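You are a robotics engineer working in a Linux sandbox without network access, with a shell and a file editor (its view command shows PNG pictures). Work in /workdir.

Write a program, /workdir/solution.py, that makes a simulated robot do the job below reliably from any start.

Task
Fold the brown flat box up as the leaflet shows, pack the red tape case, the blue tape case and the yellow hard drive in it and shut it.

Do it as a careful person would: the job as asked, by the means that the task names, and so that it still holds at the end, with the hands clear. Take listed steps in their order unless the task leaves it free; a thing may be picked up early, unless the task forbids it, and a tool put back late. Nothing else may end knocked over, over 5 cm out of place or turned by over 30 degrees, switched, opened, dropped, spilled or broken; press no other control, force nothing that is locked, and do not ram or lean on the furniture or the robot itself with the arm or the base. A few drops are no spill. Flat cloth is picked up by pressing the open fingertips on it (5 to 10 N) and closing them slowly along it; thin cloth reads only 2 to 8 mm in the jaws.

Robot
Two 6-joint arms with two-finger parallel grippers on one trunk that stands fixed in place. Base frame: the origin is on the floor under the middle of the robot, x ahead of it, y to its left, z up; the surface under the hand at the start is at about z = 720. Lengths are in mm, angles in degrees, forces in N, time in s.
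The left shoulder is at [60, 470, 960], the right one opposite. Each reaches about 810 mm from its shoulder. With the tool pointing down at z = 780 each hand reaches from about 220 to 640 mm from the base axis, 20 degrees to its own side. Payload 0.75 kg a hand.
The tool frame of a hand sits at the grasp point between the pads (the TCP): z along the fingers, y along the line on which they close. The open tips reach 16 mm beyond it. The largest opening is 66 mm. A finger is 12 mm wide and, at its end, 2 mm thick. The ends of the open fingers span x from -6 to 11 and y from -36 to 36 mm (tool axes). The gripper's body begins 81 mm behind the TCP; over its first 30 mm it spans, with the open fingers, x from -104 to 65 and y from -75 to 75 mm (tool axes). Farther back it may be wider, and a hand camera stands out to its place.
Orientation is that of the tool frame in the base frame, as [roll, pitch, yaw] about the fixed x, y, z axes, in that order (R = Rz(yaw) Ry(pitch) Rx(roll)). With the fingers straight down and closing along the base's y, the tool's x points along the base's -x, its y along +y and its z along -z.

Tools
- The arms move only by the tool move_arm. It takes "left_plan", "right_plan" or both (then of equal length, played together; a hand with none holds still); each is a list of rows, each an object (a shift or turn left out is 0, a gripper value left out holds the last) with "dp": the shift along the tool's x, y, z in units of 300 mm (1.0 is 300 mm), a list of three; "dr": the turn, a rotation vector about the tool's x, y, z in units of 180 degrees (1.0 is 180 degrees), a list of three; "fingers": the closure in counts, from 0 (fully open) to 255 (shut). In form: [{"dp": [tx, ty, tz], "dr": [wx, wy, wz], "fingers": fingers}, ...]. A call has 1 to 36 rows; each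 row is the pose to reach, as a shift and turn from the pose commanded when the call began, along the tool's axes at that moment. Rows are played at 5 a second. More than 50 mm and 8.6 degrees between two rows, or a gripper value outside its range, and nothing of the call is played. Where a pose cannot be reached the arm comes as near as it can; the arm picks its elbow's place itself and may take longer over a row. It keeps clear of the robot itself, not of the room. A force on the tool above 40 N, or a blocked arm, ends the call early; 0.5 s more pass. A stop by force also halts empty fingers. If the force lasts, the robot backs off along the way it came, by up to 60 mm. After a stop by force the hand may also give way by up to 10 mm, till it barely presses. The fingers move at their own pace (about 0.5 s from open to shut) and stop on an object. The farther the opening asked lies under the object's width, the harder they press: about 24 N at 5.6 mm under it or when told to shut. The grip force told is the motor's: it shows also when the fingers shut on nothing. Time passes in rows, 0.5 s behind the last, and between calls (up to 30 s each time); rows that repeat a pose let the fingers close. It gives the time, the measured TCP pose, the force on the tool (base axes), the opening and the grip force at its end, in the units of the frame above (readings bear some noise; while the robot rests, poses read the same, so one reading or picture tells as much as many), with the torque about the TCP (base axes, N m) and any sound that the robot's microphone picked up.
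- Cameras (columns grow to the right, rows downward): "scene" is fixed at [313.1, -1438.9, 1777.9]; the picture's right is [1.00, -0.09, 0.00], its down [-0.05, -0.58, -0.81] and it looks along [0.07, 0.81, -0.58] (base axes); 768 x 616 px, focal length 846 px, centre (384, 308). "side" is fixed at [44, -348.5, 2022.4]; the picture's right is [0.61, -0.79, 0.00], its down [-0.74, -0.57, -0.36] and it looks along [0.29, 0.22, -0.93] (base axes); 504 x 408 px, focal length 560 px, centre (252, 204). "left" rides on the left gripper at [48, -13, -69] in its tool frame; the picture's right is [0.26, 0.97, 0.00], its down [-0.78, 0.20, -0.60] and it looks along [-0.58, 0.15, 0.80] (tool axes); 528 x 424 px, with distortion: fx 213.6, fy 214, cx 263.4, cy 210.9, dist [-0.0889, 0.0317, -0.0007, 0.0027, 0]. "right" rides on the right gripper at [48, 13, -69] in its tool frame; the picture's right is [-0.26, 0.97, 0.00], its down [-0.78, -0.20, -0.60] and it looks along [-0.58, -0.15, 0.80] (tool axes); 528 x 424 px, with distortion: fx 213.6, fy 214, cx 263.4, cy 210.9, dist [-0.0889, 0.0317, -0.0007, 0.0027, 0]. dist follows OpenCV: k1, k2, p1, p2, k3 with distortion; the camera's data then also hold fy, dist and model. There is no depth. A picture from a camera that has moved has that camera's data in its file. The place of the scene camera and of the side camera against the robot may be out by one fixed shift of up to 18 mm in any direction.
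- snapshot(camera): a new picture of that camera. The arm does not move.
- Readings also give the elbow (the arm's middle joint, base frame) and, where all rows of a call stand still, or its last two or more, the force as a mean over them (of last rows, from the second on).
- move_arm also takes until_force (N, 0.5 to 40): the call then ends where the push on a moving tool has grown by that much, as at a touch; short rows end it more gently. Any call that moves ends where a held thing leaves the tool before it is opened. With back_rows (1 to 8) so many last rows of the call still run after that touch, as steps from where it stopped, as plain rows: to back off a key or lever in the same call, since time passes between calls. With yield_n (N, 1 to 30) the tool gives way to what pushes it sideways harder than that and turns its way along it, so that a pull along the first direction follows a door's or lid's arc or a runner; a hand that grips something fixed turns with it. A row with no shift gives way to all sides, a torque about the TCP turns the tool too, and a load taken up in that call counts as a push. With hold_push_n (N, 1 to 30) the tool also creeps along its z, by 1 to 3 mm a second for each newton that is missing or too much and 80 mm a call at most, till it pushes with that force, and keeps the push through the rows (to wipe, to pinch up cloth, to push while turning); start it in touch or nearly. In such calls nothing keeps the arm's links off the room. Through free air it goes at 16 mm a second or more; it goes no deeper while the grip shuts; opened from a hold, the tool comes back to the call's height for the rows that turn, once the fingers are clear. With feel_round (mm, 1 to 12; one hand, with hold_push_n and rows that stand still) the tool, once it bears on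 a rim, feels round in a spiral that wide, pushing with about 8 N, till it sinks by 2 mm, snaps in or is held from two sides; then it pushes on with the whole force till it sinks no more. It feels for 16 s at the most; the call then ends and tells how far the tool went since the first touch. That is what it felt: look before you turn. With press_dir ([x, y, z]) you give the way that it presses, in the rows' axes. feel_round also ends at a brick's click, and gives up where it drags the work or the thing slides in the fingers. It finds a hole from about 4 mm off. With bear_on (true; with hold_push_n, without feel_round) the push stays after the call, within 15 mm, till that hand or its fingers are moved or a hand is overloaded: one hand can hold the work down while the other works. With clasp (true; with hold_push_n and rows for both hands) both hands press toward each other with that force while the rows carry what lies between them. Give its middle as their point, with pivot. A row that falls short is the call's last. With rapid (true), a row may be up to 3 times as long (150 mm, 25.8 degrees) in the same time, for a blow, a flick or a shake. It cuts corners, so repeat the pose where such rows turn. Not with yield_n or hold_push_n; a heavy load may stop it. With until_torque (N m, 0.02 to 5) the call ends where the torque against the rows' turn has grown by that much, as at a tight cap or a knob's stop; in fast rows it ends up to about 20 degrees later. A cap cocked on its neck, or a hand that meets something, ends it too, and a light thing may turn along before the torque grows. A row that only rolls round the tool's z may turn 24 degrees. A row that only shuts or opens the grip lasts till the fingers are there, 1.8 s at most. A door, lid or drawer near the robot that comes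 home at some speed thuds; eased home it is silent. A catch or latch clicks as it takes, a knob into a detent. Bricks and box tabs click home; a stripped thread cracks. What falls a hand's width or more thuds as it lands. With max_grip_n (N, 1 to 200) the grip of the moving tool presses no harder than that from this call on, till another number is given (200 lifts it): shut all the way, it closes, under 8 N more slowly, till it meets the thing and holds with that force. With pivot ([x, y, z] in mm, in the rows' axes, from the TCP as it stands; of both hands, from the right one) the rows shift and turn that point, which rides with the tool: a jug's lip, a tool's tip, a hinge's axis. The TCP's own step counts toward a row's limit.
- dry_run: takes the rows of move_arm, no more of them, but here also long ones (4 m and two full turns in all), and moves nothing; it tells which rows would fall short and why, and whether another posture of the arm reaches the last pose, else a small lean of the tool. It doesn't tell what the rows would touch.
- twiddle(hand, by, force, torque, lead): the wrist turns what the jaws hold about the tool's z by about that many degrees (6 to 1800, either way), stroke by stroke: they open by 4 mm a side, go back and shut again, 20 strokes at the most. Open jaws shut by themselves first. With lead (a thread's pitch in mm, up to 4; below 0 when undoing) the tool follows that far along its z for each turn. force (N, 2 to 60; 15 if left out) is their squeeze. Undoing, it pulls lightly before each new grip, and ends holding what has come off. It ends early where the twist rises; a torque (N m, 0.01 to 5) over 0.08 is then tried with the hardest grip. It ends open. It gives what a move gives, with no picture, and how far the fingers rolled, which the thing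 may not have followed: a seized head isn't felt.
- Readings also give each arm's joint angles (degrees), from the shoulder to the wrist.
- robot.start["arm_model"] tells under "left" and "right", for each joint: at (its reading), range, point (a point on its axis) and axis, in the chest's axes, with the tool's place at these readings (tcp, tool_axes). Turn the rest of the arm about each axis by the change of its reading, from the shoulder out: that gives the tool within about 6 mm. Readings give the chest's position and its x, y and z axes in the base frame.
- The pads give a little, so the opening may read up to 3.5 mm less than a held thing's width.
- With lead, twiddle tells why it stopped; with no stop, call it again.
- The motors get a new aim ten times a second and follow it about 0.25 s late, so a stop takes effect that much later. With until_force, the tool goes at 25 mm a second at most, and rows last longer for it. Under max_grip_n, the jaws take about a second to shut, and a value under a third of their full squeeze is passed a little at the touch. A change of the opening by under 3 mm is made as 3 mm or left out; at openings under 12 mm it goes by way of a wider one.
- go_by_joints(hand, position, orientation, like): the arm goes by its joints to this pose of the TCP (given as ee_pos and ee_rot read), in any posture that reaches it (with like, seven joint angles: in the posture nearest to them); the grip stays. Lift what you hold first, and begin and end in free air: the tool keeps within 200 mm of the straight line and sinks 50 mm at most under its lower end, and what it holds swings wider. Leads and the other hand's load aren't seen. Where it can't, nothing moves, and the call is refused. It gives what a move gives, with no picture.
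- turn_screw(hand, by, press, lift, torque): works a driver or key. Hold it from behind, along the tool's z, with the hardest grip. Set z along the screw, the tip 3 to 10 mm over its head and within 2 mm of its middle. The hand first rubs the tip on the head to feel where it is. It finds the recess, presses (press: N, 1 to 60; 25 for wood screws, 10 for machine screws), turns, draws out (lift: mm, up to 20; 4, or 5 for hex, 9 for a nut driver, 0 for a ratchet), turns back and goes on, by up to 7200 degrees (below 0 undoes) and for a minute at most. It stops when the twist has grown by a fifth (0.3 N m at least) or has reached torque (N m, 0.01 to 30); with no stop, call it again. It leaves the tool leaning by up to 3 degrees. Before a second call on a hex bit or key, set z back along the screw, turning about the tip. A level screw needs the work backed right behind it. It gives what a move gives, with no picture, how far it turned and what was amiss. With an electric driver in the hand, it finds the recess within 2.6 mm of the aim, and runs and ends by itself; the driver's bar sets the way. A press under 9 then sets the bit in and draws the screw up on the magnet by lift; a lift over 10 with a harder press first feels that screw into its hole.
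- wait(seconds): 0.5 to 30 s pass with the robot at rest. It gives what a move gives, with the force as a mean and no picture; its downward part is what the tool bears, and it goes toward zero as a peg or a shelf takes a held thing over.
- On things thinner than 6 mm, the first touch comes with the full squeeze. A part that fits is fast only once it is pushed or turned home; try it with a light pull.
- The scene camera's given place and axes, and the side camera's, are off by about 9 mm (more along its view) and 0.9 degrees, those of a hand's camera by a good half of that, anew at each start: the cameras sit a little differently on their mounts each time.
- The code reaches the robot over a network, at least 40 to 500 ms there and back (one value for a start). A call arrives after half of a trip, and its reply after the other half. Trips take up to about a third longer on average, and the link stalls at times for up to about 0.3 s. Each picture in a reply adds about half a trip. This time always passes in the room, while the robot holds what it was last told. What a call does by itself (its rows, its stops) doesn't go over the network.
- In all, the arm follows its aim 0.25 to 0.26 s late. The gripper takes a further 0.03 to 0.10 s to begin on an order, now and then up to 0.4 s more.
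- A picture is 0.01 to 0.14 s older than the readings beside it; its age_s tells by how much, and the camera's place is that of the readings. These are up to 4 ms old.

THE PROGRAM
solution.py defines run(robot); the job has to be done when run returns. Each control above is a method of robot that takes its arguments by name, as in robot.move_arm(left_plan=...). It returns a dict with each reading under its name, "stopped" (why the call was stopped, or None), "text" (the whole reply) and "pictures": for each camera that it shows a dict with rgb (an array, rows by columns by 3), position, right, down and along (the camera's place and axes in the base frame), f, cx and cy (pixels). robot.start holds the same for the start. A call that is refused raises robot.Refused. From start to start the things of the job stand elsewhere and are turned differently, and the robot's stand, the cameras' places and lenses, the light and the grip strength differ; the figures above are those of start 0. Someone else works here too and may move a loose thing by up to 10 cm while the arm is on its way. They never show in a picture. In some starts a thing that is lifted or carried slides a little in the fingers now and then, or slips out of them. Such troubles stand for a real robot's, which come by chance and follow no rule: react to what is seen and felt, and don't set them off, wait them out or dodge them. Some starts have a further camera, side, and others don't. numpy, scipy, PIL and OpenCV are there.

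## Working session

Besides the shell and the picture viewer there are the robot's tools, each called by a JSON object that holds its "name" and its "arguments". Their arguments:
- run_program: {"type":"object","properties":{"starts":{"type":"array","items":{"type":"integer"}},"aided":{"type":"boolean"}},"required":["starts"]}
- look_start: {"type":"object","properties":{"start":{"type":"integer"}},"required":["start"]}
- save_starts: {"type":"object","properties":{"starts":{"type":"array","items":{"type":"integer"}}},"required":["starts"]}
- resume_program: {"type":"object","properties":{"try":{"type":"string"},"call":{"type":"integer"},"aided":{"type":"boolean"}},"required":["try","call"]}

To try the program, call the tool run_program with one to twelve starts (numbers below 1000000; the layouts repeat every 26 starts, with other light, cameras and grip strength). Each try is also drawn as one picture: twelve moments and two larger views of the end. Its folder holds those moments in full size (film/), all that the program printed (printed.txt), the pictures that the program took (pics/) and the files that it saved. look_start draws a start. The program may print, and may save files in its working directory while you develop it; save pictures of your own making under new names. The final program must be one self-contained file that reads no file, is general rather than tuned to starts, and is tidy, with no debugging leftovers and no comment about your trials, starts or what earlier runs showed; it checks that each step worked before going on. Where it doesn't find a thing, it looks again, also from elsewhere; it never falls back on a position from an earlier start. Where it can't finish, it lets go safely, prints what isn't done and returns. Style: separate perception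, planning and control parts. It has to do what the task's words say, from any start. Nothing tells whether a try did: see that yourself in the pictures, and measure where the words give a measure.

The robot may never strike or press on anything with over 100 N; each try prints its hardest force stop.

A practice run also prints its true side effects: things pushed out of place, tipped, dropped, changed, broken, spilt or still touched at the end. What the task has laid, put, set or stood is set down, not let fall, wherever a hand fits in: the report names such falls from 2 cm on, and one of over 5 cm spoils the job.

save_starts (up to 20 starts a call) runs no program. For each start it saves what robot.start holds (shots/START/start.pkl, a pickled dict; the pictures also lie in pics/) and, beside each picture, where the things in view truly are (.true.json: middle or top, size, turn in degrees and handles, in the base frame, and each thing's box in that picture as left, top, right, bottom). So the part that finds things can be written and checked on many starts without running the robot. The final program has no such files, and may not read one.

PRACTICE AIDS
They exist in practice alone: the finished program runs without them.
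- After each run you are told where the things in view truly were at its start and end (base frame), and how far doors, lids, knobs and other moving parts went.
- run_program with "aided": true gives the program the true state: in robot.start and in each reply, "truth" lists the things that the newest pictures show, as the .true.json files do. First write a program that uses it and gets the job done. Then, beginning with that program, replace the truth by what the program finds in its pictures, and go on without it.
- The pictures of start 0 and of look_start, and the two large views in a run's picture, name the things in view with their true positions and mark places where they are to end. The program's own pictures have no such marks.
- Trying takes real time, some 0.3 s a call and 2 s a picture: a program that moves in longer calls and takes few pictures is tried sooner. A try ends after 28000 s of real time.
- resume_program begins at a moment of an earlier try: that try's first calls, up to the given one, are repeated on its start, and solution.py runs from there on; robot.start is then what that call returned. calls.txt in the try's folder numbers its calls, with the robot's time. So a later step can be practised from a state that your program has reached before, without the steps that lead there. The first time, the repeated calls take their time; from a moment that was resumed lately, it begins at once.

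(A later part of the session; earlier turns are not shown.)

```bash
cd /workdir; cat src/30_box.py src/85_pack.py
```

```text
# ======================================================================================================
# Models: the box and the scene
# ======================================================================================================

CARD = 3.0


class Panel(NamedTuple):
    """A panel of the blank, in the box's frame: origin under the floor's middle, y toward the lid."""
    parent: str
    hinge: tuple            # a point of its crease
    axis: tuple             # folding up turns it about this direction
    outline: np.ndarray     # anticlockwise, as it lies in the flat blank


def _panels():
    mirrored = lambda half: [(-x, y) for x, y in reversed(half)]
    whole = lambda half: np.array(half + mirrored(half), float)
    panels = {
        "floor": Panel("", (0, 0), (1, 0), whole([(101.5, -76.5), (101.5, 76.5)])),
        "front": Panel("floor", (0, -76.5), (-1, 0), whole([(102.8, -119.4), (102.8, -76.5)])),
        "top": Panel("front", (0, -119.4), (-1, 0), whole([(99.1, -126.3), (99.5, -119.4)])),
        "inner": Panel("top", (0, -126.3), (-1, 0), whole([(39.5, -167), (40, -169.9), (73, -169.9), (73.5, -167),
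                                                           (96.3, -167), (99.1, -126.3)])),
        "back": Panel("floor", (0, 76.5), (1, 0), whole([(102.8, 76.5), (102.8, 119.6)])),
        "lid": Panel("back", (0, 119.6), (1, 0), whole([(97, 119.6), (97, 262.5)])),
        "tuck": Panel("lid", (0, 262.5), (1, 0), whole([(92.5, 262.5), (81, 299.2)])),
    }
    side = [(101.5, -73.2), (145, -73.2), (145, 73.2), (101.5, 73.2)]
    front_ear = [(105, -73.2), (105, -128.7), (132.8, -128.7), (143.1, -109), (143.1, -73.2)]
    back_ear = [(105, 73.2), (143.1, 73.2), (143.1, 104.7), (133.2, 124.7), (105, 124.7)]
    wing = [(97, 125.5), (104.5, 127.6), (111.2, 131.8), (117.6, 138.6), (123.3, 147.1), (128.4, 156),
            (132.6, 165.6), (132.6, 244.1), (97, 257.8)]
    for sign, name in ((1, "right"), (-1, "left")):
        own = lambda half: np.array(half if sign > 0 else mirrored(half), float)
        panels[name + " side"] = Panel("floor", (sign * 101.5, 0), (0, -sign), own(side))
        panels[name + " front ear"] = Panel(name + " side", (0, -73.2), (-1, 0), own(front_ear))
        panels[name + " back ear"] = Panel(name + " side", (0, 73.2), (1, 0), own(back_ear))
        panels[name + " wing"] = Panel("lid", (sign * 97, 0), (0, -sign), own(wing))
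    return panels


PANELS = _panels()
CREASES = [name for name in PANELS if name != "floor"]
EARS = [name for name in PANELS if name.endswith("ear")]
WALLS = ("left side", "right side", "front", "inner")
WALL = 44.5                 # height of the standing walls
TAB = 2.9                   # so far the tabs stand out from the inner wall
FRONT = ("front", "top", "inner")
FRONT_RESTS = [(50, 68, 45), (34, 68, 2), (14, 68, 2)]      # their angles when the front has sprung open


def can_rest(angles):
    """Whether the front can rest like this: it stays upright only when it is rolled right over."""
    front, top, inner = (angles[name] for name in FRONT)
    return top < 92 and (front < 56 and top + inner < 135 or 83 < front < 94 and 155 < top + inner < 186)


def carried_by(*creases):
    """The panels that move when these creases bend."""
    names = []
    for name in CREASES:
        if name in creases or PANELS[name].parent in names:
            names.append(name)
    return names


def crease_frame(name, along=0.0):
    """A frame under a crease of the flat blank: x out over the flap, y along the crease, z up."""
    panel = PANELS[name]
    y = -np.array([*panel.axis, 0.0])
    return pose(np.array([*panel.hinge, 0.0]) + np.abs(y) * along, np.column_stack([np.cross(y, UP), y, UP]))


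def flap_length(name):
    """From a crease to the free edge of its flap. The wall top is taken together with the inner wall."""
    frame = crease_frame(name)
    outline = PANELS["inner" if name == "top" else name].outline
    return ((outline - frame[:2, 3]) @ frame[:2, 0]).max() - TAB * (name == "top")


def panel_poses(angles):
    """For each panel, the move that takes it from the flat blank to where it is folded."""
    poses = {"floor": np.eye(4)}
    for name in CREASES:
        panel = PANELS[name]
        point = np.array([*panel.hinge, CARD / 2])
        R = from_rotvec(np.array([*panel.axis, 0.0]) * angles[name])
        poses[name] = poses[panel.parent] @ pose(point - R @ point, R)
    return poses


ITEM_SIZES = {"red tape case": (79.0, 54.0, 16.0), "blue tape case": (79.0, 54.0, 16.0),
              "yellow hard drive": (90.0, 48.0, 16.0)}
BOARD = 12.0                # the thickness of the work board


def item_block(name, foot):
    """The block of an item, from the pose of the middle of its underside."""
    half = np.array(ITEM_SIZES[name]) / 2
    return Block(foot @ pose(UP * half[2]), half)


class Clutter(NamedTuple):
    """The low things on the table, as a map of the distance to the nearest of them."""
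    corner: np.ndarray
    room: np.ndarray
    PITCH, HEIGHT = 2.5, 13.0

    def distance(self, points):
        cells = np.clip((points[..., :2] - self.corner) / self.PITCH + 0.5, 0, np.array(self.room.shape) - 1).astype(int)
        return np.hypot(self.room[cells[..., 0], cells[..., 1]], np.maximum(points[..., 2] - TABLE - self.HEIGHT, 0))


@dataclass
class Scene:
    """What is known of the things on the table."""
    box: np.ndarray = field(default_factory=lambda: np.eye(4))
    angles: dict = field(default_factory=lambda: dict.fromkeys(CREASES, 0.0))
    worked: set = field(default_factory=set)        # creases that may have moved since the box was flat
    fast: set = field(default_factory=set)          # creases that cannot move any more
    items: dict = field(default_factory=dict)       # name: pose of the middle of its underside
    packed: list = field(default_factory=list)
    bystanders: dict = field(default_factory=dict)  # name: block or map of something that has to stay where it is
    edge: float = 190.0                             # the x at which the table begins

    def bend(self, name):
        """The angle of a flap. The two creases of the narrow wall top count as one."""
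        return self.angles[name] + self.angles["inner"] * (name == "top")

    def panel_blocks(self, names):
        poses, blocks = panel_poses(self.angles), []
        for name in names:
            low, high = PANELS[name].outline.min(0), PANELS[name].outline.max(0)
            blocks.append(Block(self.box @ poses[name] @ pose([*(low + high) / 2, CARD / 2]),
                                np.array([*(high - low) / 2, CARD / 2])))
        return blocks

    def move_box(self, box):
        for name in self.packed:
            self.items[name] = box @ inv(self.box) @ self.items[name]
        self.box = box

    def within_box(self, point):
        return bool((np.abs(apply(inv(self.box), [*point[:2], TABLE])[:2]) < [100, 75]).all())

    def set_item(self, name, foot):
        self.items[name] = foot
        self.packed[:] = [other for other in self.packed if other != name] + [name] * self.within_box(foot[:, 3])

    def on_board(self):
        """The items that lie on the work board, the one nearest to its middle first."""
        board = self.bystanders.get("board")
        names = [name for name, T in self.items.items() if board and board.distance(T[:3, 3]) < 6]
        return sorted(names, key=lambda name: apart(board.pose, self.items[name])[0])

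    def move_board(self, move):
        self.items.update({name: move @ self.items[name] for name in self.on_board()})
        self.bystanders["board"] = self.bystanders["board"]._replace(pose=move @ self.bystanders["board"].pose)

    def pose_of(self, item=None):
        return self.box if item is None else self.items[item]

    def obstacles(self):
        loose = {name: item_block(name, T) for name, T in self.items.items() if name not in self.packed}
        return {**self.bystanders, **loose}
class Packer(Worker):
    """Lays the three items side by side on the floor of the box."""

    def pack(self):
        *cases, drive = ITEM_SIZES
        self.until(self.board_at_home, self.return_board, "draw the work board back", 4)
        for name, x in reversed(list(zip(cases, SLOTS))):
            self.until(lambda: self.lies_in_box(name) and self.corners(name)[:, 0].dot([x] * 4) > 140 * abs(x),
                       lambda: self.bring(name, x), f"pack the {name}", 6)
        self.until(lambda: self.lies_in_box(drive), lambda: self.bring_between(drive, cases), f"pack the {drive}", 6)
        for name in cases:
            self.hands.find_item(name)
            self.until(lambda: np.abs(self.corners(name)[:, 0]).max() < WING_ROOM, lambda: self.draw_in(name), f"draw the {name} in", 4)

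    def board_at_home(self):
        home = self.hands.board_home
        return not home or apart(home.pose, self.scene.bystanders["board"].pose)[0] < 25

    def return_board(self):
        home = self.hands.board_home
        clear = room_beside(self.scene, home)
        if clear(place_of(self.scene.box), 0) is not None:
            self.hands.draw_board(home.pose[:3, 3])
        elif not self.hands.make_room(clear):
            raise OutOfReach("the box cannot be got out of its way")

    def corners(self, name):
        """The corners of an item's underside, in the box's frame."""
        length, width, _ = ITEM_SIZES[name]
        return apply(inv(self.scene.box) @ self.scene.items[name], grid((-0.5, 0.5), (-0.5, 0.5), [0]) * [length, width, 0])

    def lies_in_box(self, name):
        corners = self.corners(name)
        lengthwise = np.ptp(corners[:, 0]) < ITEM_SIZES[name][1] + 22
        return lengthwise and (np.abs(corners - [0, PACKED_Y, CARD]) < [95, 66, 5]).all()

    def lane(self, cases):
        """The middle and the width of the free strip between the tape cases."""
        high, low = self.corners(cases[0])[:, 0].min(), self.corners(cases[1])[:, 0].max()
        return (high + low) / 2, high - low

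    def bring_between(self, name, cases):
        if self.lane(cases)[1] < SPREAD + 9 and name not in self.scene.packed:
            self.spread()
        self.bring(name, self.lane(cases)[0])

    def spread(self):
        plan = self.hands.prepare(Step(list(spread_plans())))
        self.hands.land(plan.side, self.hands.on_box(plan.keys)[-1]._replace(gap=0.0))
        for gap in (28, 40, SPREAD):
            self.rig.grip(plan.side, gap, rows=2)
        self.hands.rise(plan.side, 38)
        for name in list(self.scene.packed):
            self.hands.find_item(name)

    def bring(self, name, x):
        hands, rig, scene = self.hands, self.rig, self.scene
        goal = lying([x, PACKED_Y, 90], CARD)
        try:
            plan = hands.prepare(Step(lambda there: list(carry_plans(there, name, goal)), item=name))
        except OutOfReach:
            return self.draw_nearer(name)
        side, (grip, turn), start = plan.side, plan.style, scene.items[name]
        turn += wrap(place_of(scene.box @ goal)[2] - place_of(start)[2] - turn, 180)
        way = carrying_way(start, scene.box @ goal, turn)
        goal = inv(scene.box) @ way[-1]
        hands.land(side, Key(way[0] @ grip, OPEN))
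        rig.grip(side, 0, rows=4)
        try:
            self.carry(side, name, [T @ grip for T in way[1:-1]])
            self.eyes.check_box(self.eyes.views_of(scene.box[:3, 3]))
            self.set_down(side, name, scene.box @ goal, grip)
        except Mishap as mishap:
            print(f"carrying the {name}: {mishap}")
            if self.holds(side, name):
                self.carry(side, name, [raised(rig.arms[side].pose, max(TABLE + 68 - rig.arms[side].pose[2, 3], 0))])
                self.set_down(side, name, start, grip)
            hands.come_free()
        hands.find_item(name)

    def holds(self, side, name):
        return abs(self.rig.arms[side].gap - ITEM_SIZES[name][1] + 1.5) < 5

    def carry(self, side, name, poses, step=14):
        if self.holds(side, name):
            self.rig.follow(side, [Key(T, 0.0) for T in poses], step=step, fingers=False, carrying=True)
        if not self.holds(side, name):
            raise Mishap("it is not in the hand")

    def set_down(self, side, name, place, grip):
        key = Key(place @ grip, 0.0)
        self.carry(side, name, [key.above(TABLE + 59 - place[2, 3]).pose, key.above(22).pose], step=12)
        self.rig.settle(side, 1.5)
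        self.rig.follow(side, [key.above(6), key.pressing(2)], step=6, fingers=False, carrying=True)
        self.scene.set_item(name, place)
        self.rig.grip(side, ITEM_SIZES[name][1] + 5)
        self.hands.rise(side, height=HOVER + 10)

    def draw_nearer(self, name):
        shift = nearer_place(self.scene, name)
        if shift is None:
            raise OutOfReach(f"the {name} cannot be drawn nearer")
        self.drag(name, shift)

    def draw_in(self, name):
        outermost = max(self.corners(name)[:, 0], key=abs)
        self.drag(name, self.scene.box[:3, 0] * (np.sign(outermost) * (WING_ROOM - 7) - outermost))

    def drag(self, name, shift):
        self.hands.drag(name, shift, item_sticks(name), DRAG)
        self.scene.items[name] = pose(shift) @ self.scene.items[name]
        self.hands.find_item(name)
```

```bash
cd /workdir; cat src/60_control.py; cat dev/harness.py
```

```text
# ======================================================================================================
# Control
# ======================================================================================================

STIFFNESS = np.array([5.5, 3.4, 3.9, 1.6, 2.0, 1.0])    # N m for a degree


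def droop(side, q, load=np.zeros(6)):
    """How far each joint rests beyond its command, and how far friction holds it back, in degrees.

    Pressing down takes weight off the shoulder, and friction with it.
    """
    reach = np.linalg.norm((chain(side, q)[1] - SHOULDER[side])[:2])
    relief = np.clip(1 - load[1] / 7.5, 0.5, 1)
    return (np.array([0, 0.175 + 0.0026 * reach, 0.41, 0, 0, 0]),
            np.array([0.18, (0.025 + 0.0026 * reach) * relief, 0.46, 0.26, 0.33, 0.25]))


def read_pose(reply, side):
    R = Rotation.from_euler("xyz", reply[side + "_ee_rot"], degrees=True).as_matrix()
    return pose(reply[side + "_ee_pos"], R)


def read_joints(reply, side):
    """The six joint angles, refined by the tool's pose, which is read more finely."""
    q = np.delete(np.array(reply[side + "_joint angles"], float), 2)
    fine = joints_for(side, read_pose(reply, side), q)
    return fine if fine is not None and np.abs(fine - q).max() < 0.6 else q


class Row(NamedTuple):
    """What one hand is told for a fifth of a second."""
    command: np.ndarray
    gap: float

    def seen_from(self, start):
        step = inv(start) @ self.command
        return {"dp": list(step[:3, 3] / 300), "dr": list(rotvec(step[:3, :3]) / 180),
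                "fingers": int(round(np.clip(255 * (1 - self.gap / OPEN), 0, 255)))}


def playable(rows, last):
    """The rows of one call, with long ones divided, and how many of the given rows are done before each."""
    plan, done = [], [0]
    for index, row in enumerate(rows):
        count = 1 + int(max(max(np.divide(apart(last[side], row[side].command), (48, 8.3))) for side in row))
        plan += [{side: Row(blend(last[side], command, i / count), gap) for side, (command, gap) in row.items()}
                 for i in range(1, count + 1)]
        done += [index] * (count - 1) + [index + 1]
        last = {side: row[side].command for side in row}
    return plan[:36], done


class Arm:
    """One arm's readings, and the commands that make its soft joints reach a key."""

    def __init__(self, side, start):
        self.side = side
        self.offset = np.zeros(6)       # true joint angles less read ones
        self.read(start)
        self.wanted_gap = OPEN
        self.give_up()

    def read(self, reply):
        self.q = read_joints(reply, self.side)
        self.force = np.array(reply[self.side + "_contact_force"])
        self.gap = reply[self.side + "_finger_gap"]

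    def give_up(self):
        """Takes the arm as it stands for the aim."""
        self.aim, self.command = self.q.copy(), tool_pose(self.side, self.q - droop(self.side, self.q)[0])
        self.sense, self.load, self.push, self.at = np.zeros(6), np.zeros(6), NO_PUSH, 0.0

    @property
    def joints(self):
        return self.q + self.offset

    @property
    def pose(self):
        return tool_pose(self.side, self.joints)

    @property
    def key(self):
        return Key(tool_pose(self.side, self.aim + self.offset), self.wanted_gap, self.push, self.at)

    @property
    def shape(self):
        return ArmShape.at(self.side, [self.joints], self.gap)

    @property
    def miss(self):
        """How far the fingertips stand from where they should."""
        return apply(self.pose, TIP) - apply(self.key.pose, TIP)

    def row_for(self, key, fingers):
        q = joints_for(self.side, key.pose, self.aim + self.offset)
        if q is None or (q < JOINT_RANGE[:, 0] + 2).any() or (q > JOINT_RANGE[:, 1] - 2).any():
            raise Mishap(f"a pose is out of the {self.side} hand's reach")
        torque = jacobian(self.side, q, TIP + [0, key.at, 0]).T @ key.push * np.degrees(1e-3)
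        self.push, self.at, self.wanted_gap = key.push, key.at, key.gap if fingers else self.wanted_gap
        return Row(tool_pose(self.side, self.command_for_joints(q, torque / STIFFNESS)), self.wanted_gap)

    def command_for_joints(self, q, load):
        q = q - self.offset
        self.sense = np.clip(self.sense + (q + load - self.aim - self.load) / 0.15, -1, 1)
        self.aim, self.load = q, load
        sag, friction = droop(self.side, q, load)
        return q + load - sag + friction * self.sense

    def corrected_command(self):
        """The command that takes out what is left of each joint's error."""
        error = np.where(np.abs(self.aim - self.q) < 0.08, 0.0, self.aim - self.q)
        sag, friction = droop(self.side, self.aim, self.load)
        onward = joints_for(self.side, self.command, self.q) + error
        back = self.aim + self.load - sag + 0.8 * friction * np.sign(error)
        command = np.where(error * self.sense < 0, back, onward)
        self.sense = np.where(error != 0, np.sign(error), self.sense)
        return command


class Rig:
    """The robot's calls: keys in, rows out. A call that is stopped or refused raises Mishap."""

    def __init__(self, robot):
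        self.robot = robot
        self.arms = {side: Arm(side, robot.start) for side in SIDES}
        self.heard = ""

    def call(self, name, **arguments):
        try:
            reply = getattr(self.robot, name)(**arguments)
        except self.robot.Refused as refusal:
            raise Mishap(f"{name} was refused: {refusal}") from None
        if "left_ee_pos" in reply:
            for arm in self.arms.values():
                arm.read(reply)
        self.heard += " ".join(line for line in reply["text"].lower().splitlines() if line.startswith("heard"))
        return reply

    def picture(self, camera):
        return self.call("snapshot", camera=camera)["pictures"][camera]

    def send(self, side):
        """Takes an arm to its command by the joints. Gives the reason if it was stopped."""
        T = self.arms[side].command
        like = np.insert(joints_for(side, T, self.arms[side].aim), 2, 0)
        return self.call("go_by_joints", hand=side, position=list(T[:3, 3]), like=list(like),
                         orientation=list(Rotation.from_matrix(T[:3, :3]).as_euler("xyz", degrees=True)))["stopped"]

    def resume(self, moving):
        """A stop leaves both arms with commands that no reading shows. Sets known ones, first for an arm at rest."""
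        for side in sorted(SIDES, key=lambda side: side in moving):
            with contextlib.suppress(Mishap):
                self.send(side)

    def abandon(self, moving):
        for side in moving:
            self.arms[side].give_up()
        self.resume(moving)

    def jump(self, side, q):
        """Goes by the joints, through free air."""
        arm = self.arms[side]
        arm.command, arm.push = tool_pose(side, arm.command_for_joints(q, np.zeros(6))), NO_PUSH
        try:
            if stop := self.send(side):
                raise Mishap(f"the {side} arm was stopped: {stop}")
        except Mishap:
            self.abandon([side])
            raise

    def follow(self, side, keys, **options):
        self.follow_both({side: keys}, **options)

    def follow_both(self, ways, step=12.0, turn=7.0, dwell=0, fingers=True, **options):
        """Moves the hands in time through their keys (in the base frame), by about 'step' mm and 'turn' degrees a row."""
        rows, arms = [], {side: copy.copy(self.arms[side]) for side in ways}
        for keys in zip(*ways.values()):
            legs = [(arm, arm.key, key) for arm, key in zip(arms.values(), keys)]
            size = max(max(*np.divide(apart(last.pose, key.pose), (step, turn)), np.linalg.norm(key.push - last.push) / 7)
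                       for _, last, key in legs)
            count = int(np.ceil(max(size, 1) - 0.05))
            for t in np.arange(1, count + 1) / count:
                rows.append({arm.side: arm.row_for(last.toward(key, t), fingers) for arm, last, key in legs})
        for side, arm in arms.items():
            vars(self.arms[side]).update(vars(arm))
        self.play(rows + rows[-1:] * dwell, **options)

    def grip(self, side, gap, force=200, rows=3):
        arm = self.arms[side]
        arm.wanted_gap = gap
        self.play([{side: Row(arm.command, gap)}] * rows, max_grip_n=force)

    def settle(self, side, within=1.5):
        """Takes out the error that friction leaves. A larger one means that something is in the way."""
        arm = self.arms[side]
        for _ in range(3):
            if within < np.linalg.norm(arm.miss) < 16:
                self.play([{side: Row(tool_pose(side, arm.corrected_command()), arm.wanted_gap)}])

    def play(self, rows, carrying=False, **options):
        """Plays rows, each a Row for every hand that moves. Card that slides out of the jaws is no reason to stop."""
        arms, slips = [self.arms[side] for side in rows[0]], 0
        while rows:
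            plan, done = playable(rows, {arm.side: arm.command for arm in arms})
            plans = {arm.side + "_plan": [row[arm.side].seen_from(arm.command) for row in plan] for arm in arms}
            try:
                reply = self.call("move_arm", **plans, **options)
                stop = reply["stopped"] or "out of reach" * ("out of reach" in reply["text"])
                if stop and (carrying or slips > 3 or "left the tool" not in stop):
                    raise Mishap(f"a move ended early: {stop}")
            except Mishap:
                self.abandon(list(plan[0]))
                raise
            stopped_in = re.search(r"row (\d+)", stop)
            played = min(int(stopped_in[1]), len(plan)) if stopped_in else len(plan)
            for arm in arms:
                arm.command = plan[played - 1][arm.side].command
            if stop:
                self.resume(list(plan[0]))
            rows = rows[done[played]:]
            slips += bool(stop)
"""dev harness: truth in place of perception, logging, save/load"""
import sys,pickle,traceback,time
import sol
from sol import *
np.set_printoptions(precision=1,suppress=True,linewidth=220)
TRUE_NAMES={'front wall':'front','wall top':'top','inner wall':'inner','back wall':'back','lid flap':'tuck','right lid wing':'right wing','left lid wing':'left wing',
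 'sideR':'right side','sideL':'left side','fearR':'right front ear','fearL':'left front ear','bearR':'right back ear','bearL':'left back ear','wingR':'right wing','wingL':'left wing'}
def short(n): return ''.join(w[0] for w in n.split()) if ' ' in n else n[:2]
def things(truth):
    return {TRUE_NAMES.get(n,n):t for t in truth or [] for n in [t['name'].replace('brown flat box ','').replace('brown flat ','')]}
def hinge_mid(n):
    p=PANELS[n];ax=np.abs(p.axis);on=p.outline[np.abs((p.outline-p.hinge)@ax[::-1])<1]@ax
    return np.r_[np.array(p.hinge)*ax[::-1]+ax*(on.max()+on.min())/2,1.5]
class DevRig(Rig):
    calls=0;verbose=True;t=0;bias=None;other=False
    def __init__(s,robot):
        super().__init__(robot);s.known={};s.now={};s.shots=[];s.take(robot.start)
    def take(s,r):
        s.now=things(r.get('truth'));s.known.update(s.now)
    def call(s,name,**kw):
        s.calls+=1;r=super().call(name,**kw);s.last=r;s.take(r);s.t=r.get('t',getattr(s,'t',0))
        for l in r['text'].split('\n'):
            if l and not l.startswith(('t:','left_','right_','chest','left joints','right joints','taken','stops so far')): print('TEXT',s.calls,l[:200])
        for side in SIDES:
          if side+'_plan' in kw and s.verbose and name=='move_arm' and apply(s.arms[side].pose,TIP)[2]<TABLE+s.verbose: s.report(side,len(kw[side+'_plan']))
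        return r
    chunk=0
    def play(s,rows,**o):
        if not s.chunk or all(apply(r.command,TIP)[2]>TABLE+s.verbose+30 for r in rows[-1].values()): return super().play(rows,**o)
        for i in range(0,len(rows),s.chunk): super().play(rows[i:i+s.chunk],**o)
    def log(s,side,r,tag=''):
        a=s.arms[side];c=joints_for(side,a.command,a.q);T=tool_pose(side,a.q)
        Jr=np.array([rotvec(tool_pose(side,a.q+d)[:3,:3]@T[:3,:3].T) for d in np.eye(6)*1e-3]).T*1e3
        tau=jacobian(side,a.q,np.zeros(3)).T@a.force*np.degrees(1e-3)+Jr.T@np.array(r[side+'_torque'])
        s.__dict__.setdefault('data',[]).append(dict(tag=tag,side=side,cmd=c,q=a.q.copy(),tau=tau,F=a.force.copy(),aim=a.aim.copy(),sense=a.sense.copy(),load=a.load.copy(),push=a.push.copy()))
    def true_angles(s): return {n:s.known[n]['now'] for n in CREASES if n in s.known}
    def true_box(s):
        b=s.known['box'];x=np.array([*b['centre'][:2],b['yaw']]);F=panel_poses({**dict.fromkeys(CREASES,0.),**s.true_angles()})
        ns=[n for n in CREASES if 'pivot' in s.now.get(n,{}) and 'wing' not in n and 'ear' not in n]
        if len(ns)>2 and 'box' in s.now:
            P=np.array([apply(F[n],hinge_mid(n)) for n in ns]+[[0,0,1.5]]);Q=np.array([s.now[n]['pivot'] for n in ns]+[b['centre']])
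            x=least_squares(lambda x:(apply(lying(x),P)-Q)[:,:2].ravel(),x).x
        return lying(x)
    def state(s):
        b=s.known.get('box',{});a=s.true_angles();last=getattr(s,'shown',{});ch={n:v for n,v in a.items() if abs(v-last.get(n,0))>=2.5};s.shown={**last,**ch}
        p=place_of(s.true_box()).round().astype(int);moved=np.abs(wrap(p-getattr(s,'shown_at',p+9))).max()>=2;s.shown_at=p if moved else s.shown_at
        return '%s%s%s'%('B%d,%d,%d '%tuple(p) if moved else '','tilt%s '%b['tilt'] if b.get('tilt') else '',' '.join('%s=%.0f'%(short(n),v) for n,v in ch.items()))
    def report(s,side,n):
        if 'box' not in s.known: return
        a=s.arms[side];B=s.true_box();f=lambda v:'[%s]'%' '.join('%d'%round(x) for x in v);o=s.arms[OTHER[side]]
        if s.bias is not None: B=lying(place_of(B)+s.bias)
        tips=apply(inv(B)@a.pose,TIP+np.outer([-1,1],[0,a.gap/2,0]));tips=tips[np.argsort(tips[:,1])]
        print('%d %s%d %s F%s g%.0f/%.0f%s %s'%(s.calls,side[0],n,f(tips[0])+f(tips[1]) if a.gap>2 else f(tips[0]),f(a.force@B[:3,:3]),a.gap,s.last[side+'_grasp_force'],
              ' o%sF%s'%(f(apply(inv(B)@o.pose,TIP)),f(o.force@B[:3,:3])) if s.other and apply(o.pose,TIP)[2]<TABLE+50 else '',s.state()))
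class TruthEyes(Eyes):
    """real survey; afterwards the truth drives and the pictures are recorded"""
    recording=None;live=False
    def shot(s,name,picture=None):
        shot=super().shot(name,picture)
        if s.recording is not None: s.recording.append(shot)
        return shot
    def views_of(s,point):
        s.recording=[];v=super().views_of(point);s.last,s.recording=s.recording,None;return v
    def note(s,kind,arg):
        rig=s.rig;items={n:lying([*t['centre'][:2],t['yaw']],t['foot_top_z'][0]) for n,t in rig.known.items() if n in ITEM_SIZES}
        shots=[x._replace(picture={**x.picture,'rgb':cv2.imencode('.png',x.picture['rgb'])[1]}) for x in s.last]
        rig.shots.append(dict(call=rig.calls,kind=kind,arg=arg,shots=shots,scene=copy.deepcopy(replace(s.scene,bystanders={})),box=rig.true_box(),angles=rig.true_angles(),items=items,now=list(rig.now),hold=None))
        s.scene.box=rig.true_box();s.scene.angles.update(rig.true_angles());s.scene.items.update(items)
        S=s.scene;S.packed[:]=[n for n,T in S.items.items() if (np.abs((inv(S.box)@T)[:2,3])<[100,75]).all()]
        return True
    def check_box(s,views): return s.note('check',None)
    def study_box(s,views,touched,wide=False):
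        s.note('study',touched);print(s.rig.calls,'t%.0f'%s.rig.t,'look',*map(short,touched),s.rig.state());return True
    def place_item(s,name,views):
        if not s.live: return super().place_item(name,views)
        s.note('item',name);S=s.scene;T=inv(S.box)@S.items[name];print(s.rig.calls,'item',name[:3],np.r_[T[:3,3],wrap(place_of(T)[2],180)].round());return True
class Watched(TruthEyes):
    """real perception drives; the truth, if there is any, is printed beside it"""
    bias=None
    def note(s,kind,arg,ok,before):
        rig=s.rig;S=s.scene;shots=[x._replace(picture={**x.picture,'rgb':cv2.imencode('.png',x.picture['rgb'])[1]}) for x in s.last];true='box' in rig.known
        items={n:lying([*t['centre'][:2],t['yaw']],t['foot_top_z'][0]) for n,t in rig.known.items() if n in ITEM_SIZES}
        rig.shots.append(dict(call=rig.calls,kind=kind,arg=arg,shots=shots,scene=before,after=s.copy(),ok=ok,box=rig.true_box() if true else S.box,angles=rig.true_angles() if true else dict(S.angles),items=items,now=list(rig.now),hold=None))
        if not true: return '',{}
        e=wrap(place_of(S.box)-place_of(rig.true_box()));s.bias=rig.bias=e if s.bias is None else s.bias
        return ('' if (np.abs(e-s.bias)<[2.5,2.5,1]).all() else 'ERR%s'%(e-s.bias).round()),rig.true_angles()
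    def copy(s): return copy.deepcopy(replace(s.scene,bystanders={}))
    def check_box(s,views):
        b=s.copy();ok=Eyes.check_box(s,views);e,_=s.note('check',None,ok,b);d=apart(b.box,s.scene.box)
        if e or not ok or d[0]>6: print(s.rig.calls,'check',ok,e,'moved %.0f'%d[0])
        return ok
    def study_box(s,views,touched,wide=False):
        b=s.copy();ok=Eyes.study_box(s,views,touched,wide);e,T=s.note('study',touched,ok,b);S=s.scene;d=apart(b.box,S.box);true=Scene(angles={**S.angles,**T})
        f=lambda n:'%s%s=%.0f'%('*'*(n in touched),short(n),S.bend(n))+('(%.0f)'%true.bend(n) if abs(true.bend(n)-S.bend(n))>4 else '')
        print(s.rig.calls,'t%.0f'%s.rig.t,*[f(n) for n in CREASES if n!='inner' and (n in touched or abs(true.bend(n)-S.bend(n))>12 or abs(b.bend(n)-S.bend(n))>8)],e,'' if ok else 'LOST' if s.box_lost else 'DOUBT','box %s'%place_of(S.box).round() if d[0]>8 or d[1]>3 else '');return ok
    def place_item(s,name,views):
        if not s.live: return Eyes.place_item(s,name,views)
        b=s.copy();ok=Eyes.place_item(s,name,views);s.note('item',name,ok,b);S=s.scene;g=lambda B,T:np.r_[(inv(B)@T)[:3,3],wrap(place_of(inv(B)@T)[2],180)].round()
        if name not in S.items: print(s.rig.calls,'item',name[:3],'not seen');return ok
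        t=s.rig.shots[-1];a=g(S.box,S.items[name]);e=wrap(a-g(t['box'],t['items'][name]),180) if name in t['items'] else a*0
        print(s.rig.calls,'item',name[:3],a.astype(int),'' if ok else 'NOT SEEN','ERR%s'%e if np.abs(e).max()>3 else '');return ok
def setup(robot,eyes=Watched):
    rig=DevRig(robot);rig.verbose=0;scene=Scene();return Hands(rig,eyes(rig,scene,robot.start),scene)
def survey_report(hands):
    S,E,rig=hands.scene,hands.eyes,hands.rig;c=E.calibration
    print('survey',[sum(n==k for n,*_ in c.sightings) for k in c.mounts],'greys',{k[:2]:(np.median(v,0)*100).round() for k,v in E.greys.items() if v},'offsets',c.offset('left'),c.offset('right'))
    b=S.bystanders.get('board');w=rig.known.get('small work board');print('edge',S.edge,'board',b and (b.half[:2]*2).round(),b and w and (b.pose[:2,3]-w['centre'][:2]).round(),end=' ')
    if 'box' in rig.known: print('box err',wrap(place_of(S.box)-place_of(rig.true_box())),'items',*[np.r_[T[:3,3]+[0,0,8]-rig.known[n]['centre'],wrap(place_of(T)[2]-rig.known[n]['yaw'],180)] for n,T in S.items.items() if n in rig.known])
def chain_of(hands,first=0,last=9):
    for i,(what,step) in list(enumerate(job(hands).items()))[first:last]:
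        t=time.process_time()
        try: step()
        except (Stuck,Mishap) as e:
            print('STOPPED in',what,':',e);save(hands,'stop');hands.retire();return
        except Exception: save(hands,'stop');raise
        if i==0: survey_report(hands);hands.eyes.live=True
        print('== done',what,'cpu %.0f'%(time.process_time()-t),end=' ');save(hands,'s%d'%i)
    if last==9: hands.retire();print('FINISHED',hands.rig.state() if 'box' in hands.rig.known else '')
def save(hands,name):
    rig=hands.rig;r,shots=rig.robot,rig.shots;rig.robot=None;rig.shots=[];pickle.dump(hands,open(name+'.pkl','wb'));rig.robot=r
    hands.eyes.survey=[]
    if shots: pickle.dump(shots,open(name+'_shots.pkl','wb'))
    print('saved',name,'at call',rig.calls,'t',rig.t)
def load(robot,path):
    hands=pickle.load(open('/workdir/runs/'+path+'.pkl','rb'));hands.rig.robot=robot;hands.eyes.live=True;hands.eyes.survey=[];hands.eyes.last_angles=dict(hands.scene.angles);return hands
def guard(main):
    def run(robot):
        try: main(robot)
        except Exception: traceback.print_exc(file=sys.stdout)
        print(' '*3000)
    return run
def revive(robot,run,state='s0',worked=(),fast=()):
    """resume at any call of an aided run: calibration from its pickle, scene from the truth"""
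    hands=load(robot,run+'/'+state);rig,S=hands.rig,hands.scene;rig.calls=0;rig.take(robot.start);hands.hold=None;rig.heard=''
    r=robot.move_arm(**{s+'_plan':[{'dp':[0,0,-d/300]} for d in (10,25,45)] for s in SIDES if apply(read_pose(robot.start,s),TIP)[2]<TABLE+60} or {'left_plan':[{}]})
    for s,a in rig.arms.items(): a.read(r);a.give_up();a.wanted_gap=a.gap
    rig.resume([])
    for n in hands.eyes.fixed: rig.picture(n)
    S.box=lying(place_of(rig.true_box())+(hands.eyes.bias if hands.eyes.bias is not None else 0));S.angles.update(rig.true_angles());hands.eyes.last_angles=dict(S.angles)
    S.worked|={n for n in CREASES if abs(S.angles[n])>3};S.fast|=set(fast);rig.bias=hands.eyes.bias;print('revived',rig.state());return hands
```

```bash
cd /workdir; cat src/55_choice.py; cat dev/dry.py
```

```text
# ======================================================================================================
# Planning: choosing among motions, finding a place for the box, routes through the air
# ======================================================================================================

COMFORT = 15.0      # more room than this is no better
AMPLE = 12.0        # and for more than this the box is not moved any farther
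SCANT = -4.0        # as a last resort the margins are cut by so much
PARK = {side: pose([300, -400 * MIRROR[side], 1000], DOWN) for side in SIDES}


def joint_ways(side, poses):
    """The joint angles along each of some rows of tool poses. The wrist keeps its posture along a row."""
    ways = solve_joints(side, poses)
    ways = np.where(np.abs(ways[:, :1, 3:4]) > 100, flipped(ways), ways)
    return ways[:, :1] + np.cumsum(wrap(np.diff(ways, axis=1, prepend=ways[:, :1])), 1)


def joint_room(ways):
    """For each way, the margin to the joints' ends, to a stretched elbow and to a straight wrist."""
    ends = np.minimum(ways - JOINT_RANGE[:, 0], JOINT_RANGE[:, 1] - ways).min((1, 2))
    swing = np.abs(np.diff(ways[..., 3], axis=1)).max(1, initial=0)
    rooms = np.min([2 * (ends - 4.5), ways[..., 2].min(1) - 30, np.abs(ways[..., 4]).min(1) - 11, 95 - swing], 0)
    return np.nan_to_num(rooms, nan=-50.0)


def air_room(shape, scene, item=None):
    """The margin of an arm to the robot's stand and to the things beside the box, but for an item that it takes."""
    points, fingers = np.vstack(shape), len(shape.fingers)
    radii = LINK_RADIUS * (np.arange(len(points)) >= fingers + len(shape.palm))
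    rooms = [(block.distance(points) - radii)[fingers if item and name in ("board", "clutter") else 0:].min() - 6
             for name, block in scene.obstacles().items() if name != item]
    return min([(STAND.distance(points) - radii).min() - 15, *rooms])


class Choice(NamedTuple):
    """A plan with the box in a certain place."""
    plan: Plan
    room: float         # the least margin to any limit
    joints: np.ndarray
    shape: ArmShape

    @property
    def score(self):
        return min(self.room, COMFORT) - self.plan.cost


class Options:
    """Plans to choose from. What does not depend on the box's place is worked out once."""

    def __init__(self, plans, scene):
        self.plans, self.panels = list(plans), replace(scene, box=np.eye(4)).panel_blocks
        longest = max(len(plan.keys) for plan in self.plans)
        self.poses = np.array([[key.pose for key in (plan.keys + plan.keys[-1:] * longest)[:longest]] for plan in self.plans])
        self.sides, self.costs = (np.array(column) for column in zip(*((plan.side, plan.cost) for plan in self.plans)))
        self.skin = functools.cache(self.skin)

    def skin(self, index):
        """Along a plan, in the box's frame: the fingers, the palm, the fingertips that press down, and the margin
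        to the table and the panels."""
        plan = self.plans[index]
        fingers, palm = hand_skin(plan.side, self.poses[index, :len(plan.keys)], [key.gap for key in plan.keys])
        tips = np.array([apply(key.pose, TIP + [0, key.at, 0]) for key in plan.keys])
        gaps = [block.distance(np.vstack([fingers, palm])).min() for block in self.panels(plan.avoid)]
        return fingers, palm, tips[tips[:, 2] < 8], min(4 * (palm[:, 2].min() - 3.5), 3 * (min(gaps, default=99) - 6))

    def ranked(self, scene, needed=0.0, item=None):
        """The choices that leave at least the needed room, the best first."""
        ways = np.zeros((*self.poses.shape[:2], 6))
        for side in set(self.sides):
            ways[self.sides == side] = joint_ways(side, scene.box @ self.poses[self.sides == side])
        rooms = joint_room(ways)
        queue = sorted((self.costs[index] - min(rooms[index], COMFORT), index, None) for index in np.flatnonzero(rooms >= needed))
        while queue:
            _, index, choice = heapq.heappop(queue)
            if choice:
                yield choice
            elif self.skin(index)[-1] >= needed:
                (fingers, palm, feet, room), plan = self.skin(index), self.plans[index]
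                way = ways[index, :len(plan.keys)]
                shape = ArmShape(apply(scene.box, fingers), apply(scene.box, palm), link_points(plan.side, way))
                footing = apply(scene.box, feet)[:, 0].min(initial=np.inf) - scene.edge - 10
                choice = Choice(plan, min(room, rooms[index], footing, air_room(shape, scene, item)), way, shape)
                if choice.room >= needed:
                    heapq.heappush(queue, (-choice.score, index, choice))


class Step(NamedTuple):
    """The plans for the working hand and, if one is needed, for the hand that holds the box meanwhile.

    For taking an item, 'work' is a function that makes the plans from the scene.
    """
    work: object
    hold: list = ()
    item: str = None

    def plans(self, scene):
        return self.work(scene) if callable(self.work) else self.work


class Pick(NamedTuple):
    work: Choice
    hold: Choice        # None in a step for one hand
    room: float


class Chooser:
    """Picks the plans for a step, wherever the box may be put."""

    def __init__(self, step, scene):
        self.step, self.works, self.hand_gaps = step, Options(step.plans(scene), scene), {}
        self.holds = {side: Options(plans, scene) for side in SIDES if (plans := [plan for plan in step.hold if plan.side == side])}

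    def pick(self, scene, needed=0.0):
        """The best work and hold that leave at least the needed room; None if there are none."""
        works = Options(self.step.plans(scene), scene) if callable(self.step.work) else self.works
        holds, best, best_score = {side: options.ranked(scene, needed) for side, options in self.holds.items()}, None, -np.inf
        for work in itertools.islice(works.ranked(scene, needed, self.step.item), 10):
            other = OTHER[work.plan.side]
            if not holds:
                return Pick(work, None, work.room)
            if work.score <= best_score:
                break
            holds[other], these = itertools.tee(holds.get(other, ()))
            for hold in these:
                if hold.score - work.plan.cost <= best_score:
                    break
                cost, room = work.plan.cost + hold.plan.cost, min(work.room, hold.room, COMFORT, self.hand_gap(work, hold) - 22)
                if room >= max(needed, best_score + cost):
                    room = min(room, work.shape.links_distance(hold.shape) - 18)
                if room >= needed and room - cost > best_score:
                    best, best_score = Pick(work, hold, room), room - cost
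        return best

    def hand_gap(self, work, hold):
        pair = id(work.plan), id(hold.plan)
        if pair not in self.hand_gaps:
            self.hand_gaps[pair] = least_distance(work.shape.hand, hold.shape.hand)
        return self.hand_gaps[pair]


def box_room(scene, places):
    """The margins of the box, were it at these places, to the table's edge and to the things round it."""
    poses = panel_poses(scene.angles)
    rim = np.vstack([apply(poses[name], np.column_stack([points, np.zeros(len(points))]))
                     for name, panel in PANELS.items()
                     for points in [np.linspace(panel.outline, np.roll(panel.outline, -1, 0), 5)[1:].reshape(-1, 2)]])
    points = np.array([apply(lying(place), np.vstack([[0, 200, 0], rim])) for place in places])
    supported = np.minimum(points[:, 0, 0], places[:, 0] - 55) - scene.edge
    return np.min([supported] + [block.distance(points).min(1) for block in (STAND, *scene.obstacles().values())], 0)


def ways_for_box(scene, turning):
    """The ways along which the box can be slid, each a list of places, with its cost; the cheapest comes first."""
    here, pitch = place_of(scene.box), np.array([15.0, 15.0, 8.0])
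    cells = grid(range(-16, 15), range(-12, 24), range(-9, 10) if turning else [0])
    places = here + cells * pitch
    wanted = (places[:, 0] < 530) & (places[:, 0] > 270) & (np.abs(wrap(places[:, 2] - 180)) < 48)
    room = box_room(scene, np.vstack([here, places[wanted]]))
    free = set(map(tuple, cells[wanted][room[1:] > min(room[0] - 2, 11)]))
    steps = [(step, np.linalg.norm(step * pitch * [1, 1, 2]) / 30) for step in grid(*[(-1, 0, 1)] * 3)]
    queue = [(0.0, [(0.0, 0.0, 0.0)])]
    free.discard(queue[0][1][0])
    while queue:
        cost, way = heapq.heappop(queue)
        if cost:
            yield [here + np.multiply(cell, pitch) for cell in way[1:]], cost
        for step, length in steps:
            if (cell := tuple(way[-1] + step)) in free:
                free.remove(cell)
                heapq.heappush(queue, (cost + length, way + [cell]))


def route(side, start, goal, gap, scene, other, item=None):
    """Joint angles to pass on the way from start to goal, keeping clear of all things; the last is the goal."""
    panels = scene.panel_blocks(PANELS)

    def room_at(way):
        shape = ArmShape.at(side, way, gap)
        return min(air_room(shape, scene, item), shape.distance_to_arm(other) - 15, shape.hand[:, 2].min() - TABLE - 12,
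                   min(block.distance(shape.hand).min() for block in panels) - 8)

    def room_along(way):
        legs = [np.linspace(a, b, int(np.abs((b - a) / [3, 3, 3, 8, 8, 12]).max()) + 3)[1:-1]
                for a, b in zip([start] + way, way)]
        return room_at([*np.vstack(legs), *way[:-1]])

    def lifted(q, height):
        over = joints_for(side, raised(tool_pose(side, q), height), q)
        return q - [0, height / 8, 0, 0, 0, 0] if over is None or joint_room(over[None, None]) < -5 else over

    ways = [[goal]]
    for height in (60, 140):
        ways += [[lifted(start, height), goal], [lifted(goal, height), goal],
                 [lifted(start, height), lifted(goal, height), goal]]
    ways.append([lifted(start, 100), joints_for(side, PARK[side]), lifted(goal, 100), goal])
    enough, rated = min(room_at([start, goal]), 10.0) - 3, []
    for way in ways:
        rated.append((room_along(way), way))
        if rated[-1][0] >= enough:
            return way
    room, way = max(rated, key=lambda pair: pair[0])
    if room < min(enough, -5):
        raise Mishap(f"no free way for the {side} hand")
    return way


def room_for(scene, steps):
    """A rating of places for the box: the room that they leave these steps, or None if that is less than needed."""
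    choosers = [Chooser(step, scene) for step in steps]

    def room_at(place, needed):
        there, room = replace(scene, box=lying(place)), AMPLE
        for chooser in choosers:
            if not (pick := chooser.pick(there, needed)):
                return None
            room = min(room, pick.room)
        return room

    return room_at


def room_beside(scene, block):
    """A rating of places for the box by how far they keep it from a block."""
    def room_at(place, needed):
        room = box_room(replace(scene, bystanders={"": block}, items={}), place[None])[0] - 8
        return min(room, AMPLE) if room >= needed else None

    return room_at


def better_place(scene, room_at, handles, turning, least=0.0):
    """The way to a place that a rating gives more room, and the choice of a hand that can slide the box there."""
    held = [choice.plan for choice in Options(handles, scene).ranked(scene)]

    def handle_for(way):
        moves = [inv(scene.box) @ lying(place) for place in way[::-3][::-1]]
        def carried(plan):
            keys = plan.keys + [plan.keys[-1].moved(move) for move in moves] + [plan.keys[0].moved(moves[-1])]
            return plan._replace(keys=keys, avoid=())
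        return next(Options(map(carried, held[:40]), scene).ranked(scene), None)

    here = room_at(place_of(scene.box), least)
    best, (best_score, farthest) = None, (-np.inf, np.inf) if here is None else (here + 2, 4.0)
    for way, cost in ways_for_box(scene, turning) if held else ():
        if AMPLE - cost <= best_score or cost > farthest:
            break
        room = room_at(way[-1], max(best_score + cost, least + 0.5))
        if room is not None and (handle := handle_for(way)):
            best, best_score, farthest = (way, handle), room - cost, min(farthest, cost + 2.5)
    return best


def nearer_place(scene, name):
    """The shift that brings an item nearest to a shoulder, on the same support and clear of the other things."""
    block, board = item_block(name, scene.items[name]), scene.bystanders.get("board")
    support = "board" if name in scene.on_board() else None
    others = [other for key, other in scene.obstacles().items() if key not in (name, support)] + scene.panel_blocks(PANELS)
    core = block._replace(half=block.half * [0.5, 0.5, 0]).corners - UP * (block.half[2] + 3)

    def free(shift):
        return ((board.distance(core + shift) < 0).all() if support else (core + shift)[:, 0].min() > scene.edge) and all(
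            other.distance(block.corners + shift).min() > 14 for other in others)

    def reach(shift):
        return min(np.linalg.norm(block.pose[:3, 3] + shift - SHOULDER[side]) for side in SIDES)

    shifts = [length * np.array([*heading(way), 0]) for way in range(0, 360, 15) for length in (25, 45, 65)]
    return min(filter(free, shifts), key=reach, default=None)


def board_shifts(scene):
    """Shifts of the work board away from the box's front that keep it on the table and clear of all else."""
    board = scene.bystanders["board"]
    top = apply(board.pose, grid(*[np.linspace(-1, 1, 7)] * 2, [1]) * board.half)
    for bearing in (90, 70, 110):
        way = np.array([*heading(bearing), 0])
        shift = way * min(np.abs(way @ board.pose[:3, :3]) @ board.half - 25, 85)
        rooms = [other.distance(top + shift).min() for other in scene.bystanders.values() if other is not board]
        if min(*rooms, board.pose[0, 3] + shift[0] - scene.edge - 50) > 12:
            yield shift


def middle_of(scene, names):
    """The middle of some panels, in the box's frame."""
    return apply(inv(scene.box), np.mean([block.pose[:3, 3] for block in scene.panel_blocks(names or ["floor"])], 0))


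def view_plans(scene, target, creases, shunned):
    """Looks at a point of the box. The cheap ones show how some creases are bent, and keep away from some points."""
    poses = panel_poses(scene.angles)
    for plan in look_plans(target):
        sight, cost = np.linspace(plan.style, target, 12)[:-2], plan.cost
        for name in creases:
            across = np.cross(plan.style - target, poses[name][:3, :3] @ [*PANELS[name].axis, 0])
            cost += 8 * max(0.9 - abs(unit(across) @ poses[name][:3, 2]), 0) / len(creases)
        if len(shunned):
            cost += max(60 - cdist(sight, apply(inv(scene.box), shunned)).min(), 0) / 5
        yield plan._replace(cost=cost)


def survey_choices(scene, side, count):
    """Looks at the flat blank in postures that differ as much as they can, so that each joint's offset shows."""
    for ys, distances, tilts in (((-30, 90), (280, 220), (0, 20, 38)), ((-100, -30), (330, 280, 220), (20, 38, 52))):
        plans = [plan for y in ys for plan in look_plans([0, y, 0], distances, tilts) if plan.side == side]
        choices = [choice for choice in Options(plans, scene).ranked(scene, 18) if abs(choice.joints[0, 3]) < 85]
        if len(choices) > 3 * count:
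            break
    postures = np.array([choice.joints[0] * [2, 2, 2, 1.5, 1.5, 1] for choice in choices]).reshape(-1, 6)
    taken = [0][:len(choices)]
    while len(taken) < min(count, len(choices)):
        taken.append(cdist(postures, postures[taken]).min(1).argmax())
    return sorted((choices[index] for index in taken), key=lambda choice: choice.joints[0, 5])
"""kinematic dry run of the whole job on the 26 layouts"""
from pv import *
import os,multiprocessing as mp,io,contextlib
def scene_of(n):
    f='/workdir/shots/%d/scene.pkl'%n
    if not os.path.exists(f):
        E=start_eyes(n);E.find_blank();T=layout(n);b=T['brown flat box'];B=lying([*b['centre'][:2],b['yaw']])
        D=B@inv(E.scene.box);cam=E.calibration.camera;E.calibration.camera=lambda k,q:D@cam(k,q);E.scene.box=B
        L=E.scene.bystanders['leaflet'];E.survey=[s for s in E.survey if s.name!='left'];E.map_table();S=E.scene;S.bystanders['leaflet']=L._replace(pose=D@L.pose)
        C=S.bystanders['clutter'];w=T.get('small work board') or T['blue tape case'];W=Block(lying([*w['centre'][:2],w['yaw']],726),np.array([71,131,6.]))
        ij=np.indices(C.room.shape).transpose(1,2,0)*C.PITCH+C.corner;P=np.dstack([ij,np.full(C.room.shape,726)])
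        taken=(W.distance(P)<0)|((C.room==0)&(apply(inv(B),P)[...,1]>250)&(P[...,0]>330))
        S.bystanders['clutter']=Clutter(C.corner,cv2.distanceTransform(1-taken.astype('u1'),cv2.DIST_L2,5)*C.PITCH)
        for k in ITEM_SIZES:
            if k in T: S.items[k]=lying([*T[k]['centre'][:2],T[k]['yaw']],732)
        pickle.dump(S,open(f,'wb'))
    S=pickle.load(open(f,'rb'));S.worked=set();S.fast=set();S.edge={2:246,5:251,19:243,17:243,18:250,21:212,25:243,15:200,20:200,6:201}.get(n,195)
    w=layout(n)['small work board'];C=S.bystanders['clutter'];ij=np.indices(C.room.shape).transpose(1,2,0)*C.PITCH+C.corner
    S.bystanders['clutter']=Clutter(C.corner,cv2.distanceTransform(1-((C.room==0)&(ij[...,1]<-200)).astype('u1'),cv2.DIST_L2,5)*C.PITCH)
    S.bystanders['board']=Block(lying([*w['centre'][:2],w['yaw']],726),np.array([74,134,6.]));return S
class Ideal:
    class Refused(Exception): pass
    def __init__(s,n):
        s.q={k:joints_for(k,PARK[k]) for k in SIDES};s.cmd={k:PARK[k] for k in SIDES};s.gap={k:66. for k in SIDES};s.t=0;s.start=s.reply();s.thing=lambda:0
    def reply(s):
        r={'stopped':None,'text':'','t':s.t}
        for k in SIDES:
            q=s.q[k]+droop(k,s.q[k])[0];T=tool_pose(k,q);r.update({k+'_ee_pos':T[:3,3],k+'_ee_rot':Rotation.from_matrix(T[:3,:3]).as_euler('xyz',degrees=True),k+'_joint angles':np.insert(q,2,0),k+'_contact_force':[0,0,0],k+'_finger_gap':s.gap[k]})
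        return r
    def move_arm(s,left_plan=None,right_plan=None,**kw):
        for k,rows in (('left',left_plan),('right',right_plan)):
            T0=s.cmd[k]
            for r in rows or ():
                s.cmd[k]=T0@pose(np.array(r['dp'])*300,from_rotvec(np.array(r['dr'])*180));q=joints_for(k,s.cmd[k],s.q[k])
                if q is None or (q<JOINT_RANGE[:,0]-1).any() or (q>JOINT_RANGE[:,1]+1.5).any(): print('  command out of range',k,q)
                else: s.q[k]=q
                s.gap[k]=66*(1-r['fingers']/255)
                if s.gap[k]<1:
                    f=sys._getframe()
                    while f:
                        if f.f_code.co_name=='lift_flat_flap': s.gap[k]=f.f_locals['length']+5
                        if f.f_code.co_name=='bring' and 'way' in f.f_locals: s.gap[k]=ITEM_SIZES[f.f_locals['name']][1]
                        f=f.f_back
        s.t+=.2*len(left_plan or right_plan)+.8;r=s.reply();r['text']='heard: click, click';return r
    def go_by_joints(s,hand,position,orientation,like):
        s.q[hand]=np.delete(like,2);s.cmd[hand]=tool_pose(hand,s.q[hand]);s.t+=2.5;return s.reply()
    def wait(s,seconds): s.t+=seconds;return s.reply()
class Blind:
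    def __init__(s,scene): s.scene=scene
    def views_of(s,p): return []
    def check_box(s,v): return True
    def study_box(s,v,touched,wide=False):
        A=s.scene.angles
        for n in touched:
            if A[n]>80 and n.endswith(('side','wing')): A[n]=94
            if n=='top' and 55<A[n]<80: A[n]=70
            if n=='back' and 25<A[n]<60: A[n]=28
            if n=='front' and len(touched)==3: A.update(LOCKED)
            if n.endswith('side') and A[n]>80: A.update({e:-40. for e in EARS if PANELS[e].parent==n})
        return True
    def place_item(s,name,v):
        S=s.scene;p=apply(inv(S.box),S.items[name][:3,3])
        if (np.abs(p[:2])<[100,75]).all():
            if name not in S.packed: S.packed.append(name)
            elif 'tape' in name: S.items[name]=S.box@lying([60*np.sign(p[0]),3,90],3)
        return True
class Told(Hands):
    def draw_board(s,goal): print(' BOARD',goal[:2].round(),end='');super().draw_board(goal)
    def prepare(s,*a):
        r=super().prepare(*a);p=s.pick(a[0],SCANT)
        if p and p.room<0: print(' room%.0f'%p.room,end='')
        return r
    def slide_box(s,side,key,way,press):
        print(' %s>%d,%d,%d'%(side[0],*way[-1][:2],way[-1][2]%360),end='');super().slide_box(side,key,way,press)
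def dry(n,first=1,last=9,S=None,verbose=False):
    out=io.StringIO();t=time.time()
    with contextlib.redirect_stdout(sys.stdout if verbose else out):
        S=S or scene_of(n);R=Ideal(n);hands=Told(Rig(R),Blind(S),S);ok=True
        for what,step in list(job(hands).items())[first:last]:
            print('\n '+what.split()[-1],end=':')
            try: step()
            except (Stuck,Mishap) as e: print('STOP',e);ok=False;pickle.dump(S,open('/tmp/stop%d.pkl'%n,'wb'));break
            except Exception: traceback.print_exc(file=sys.stdout);ok=False;break
    lines=[l for l in out.getvalue().split('\n') if l.strip() and not l.endswith(':')]
    return '%2d %s sim %.0f cpu %.0f'%(n,'ok' if ok else 'FAIL',R.t,time.time()-t)+'|'.join(dict.fromkeys(lines))[:900]
if __name__=='__main__':
    for o in mp.Pool(2).imap(dry,[int(a) for a in sys.argv[1:]] or range(26)): print(o,flush=True)
```

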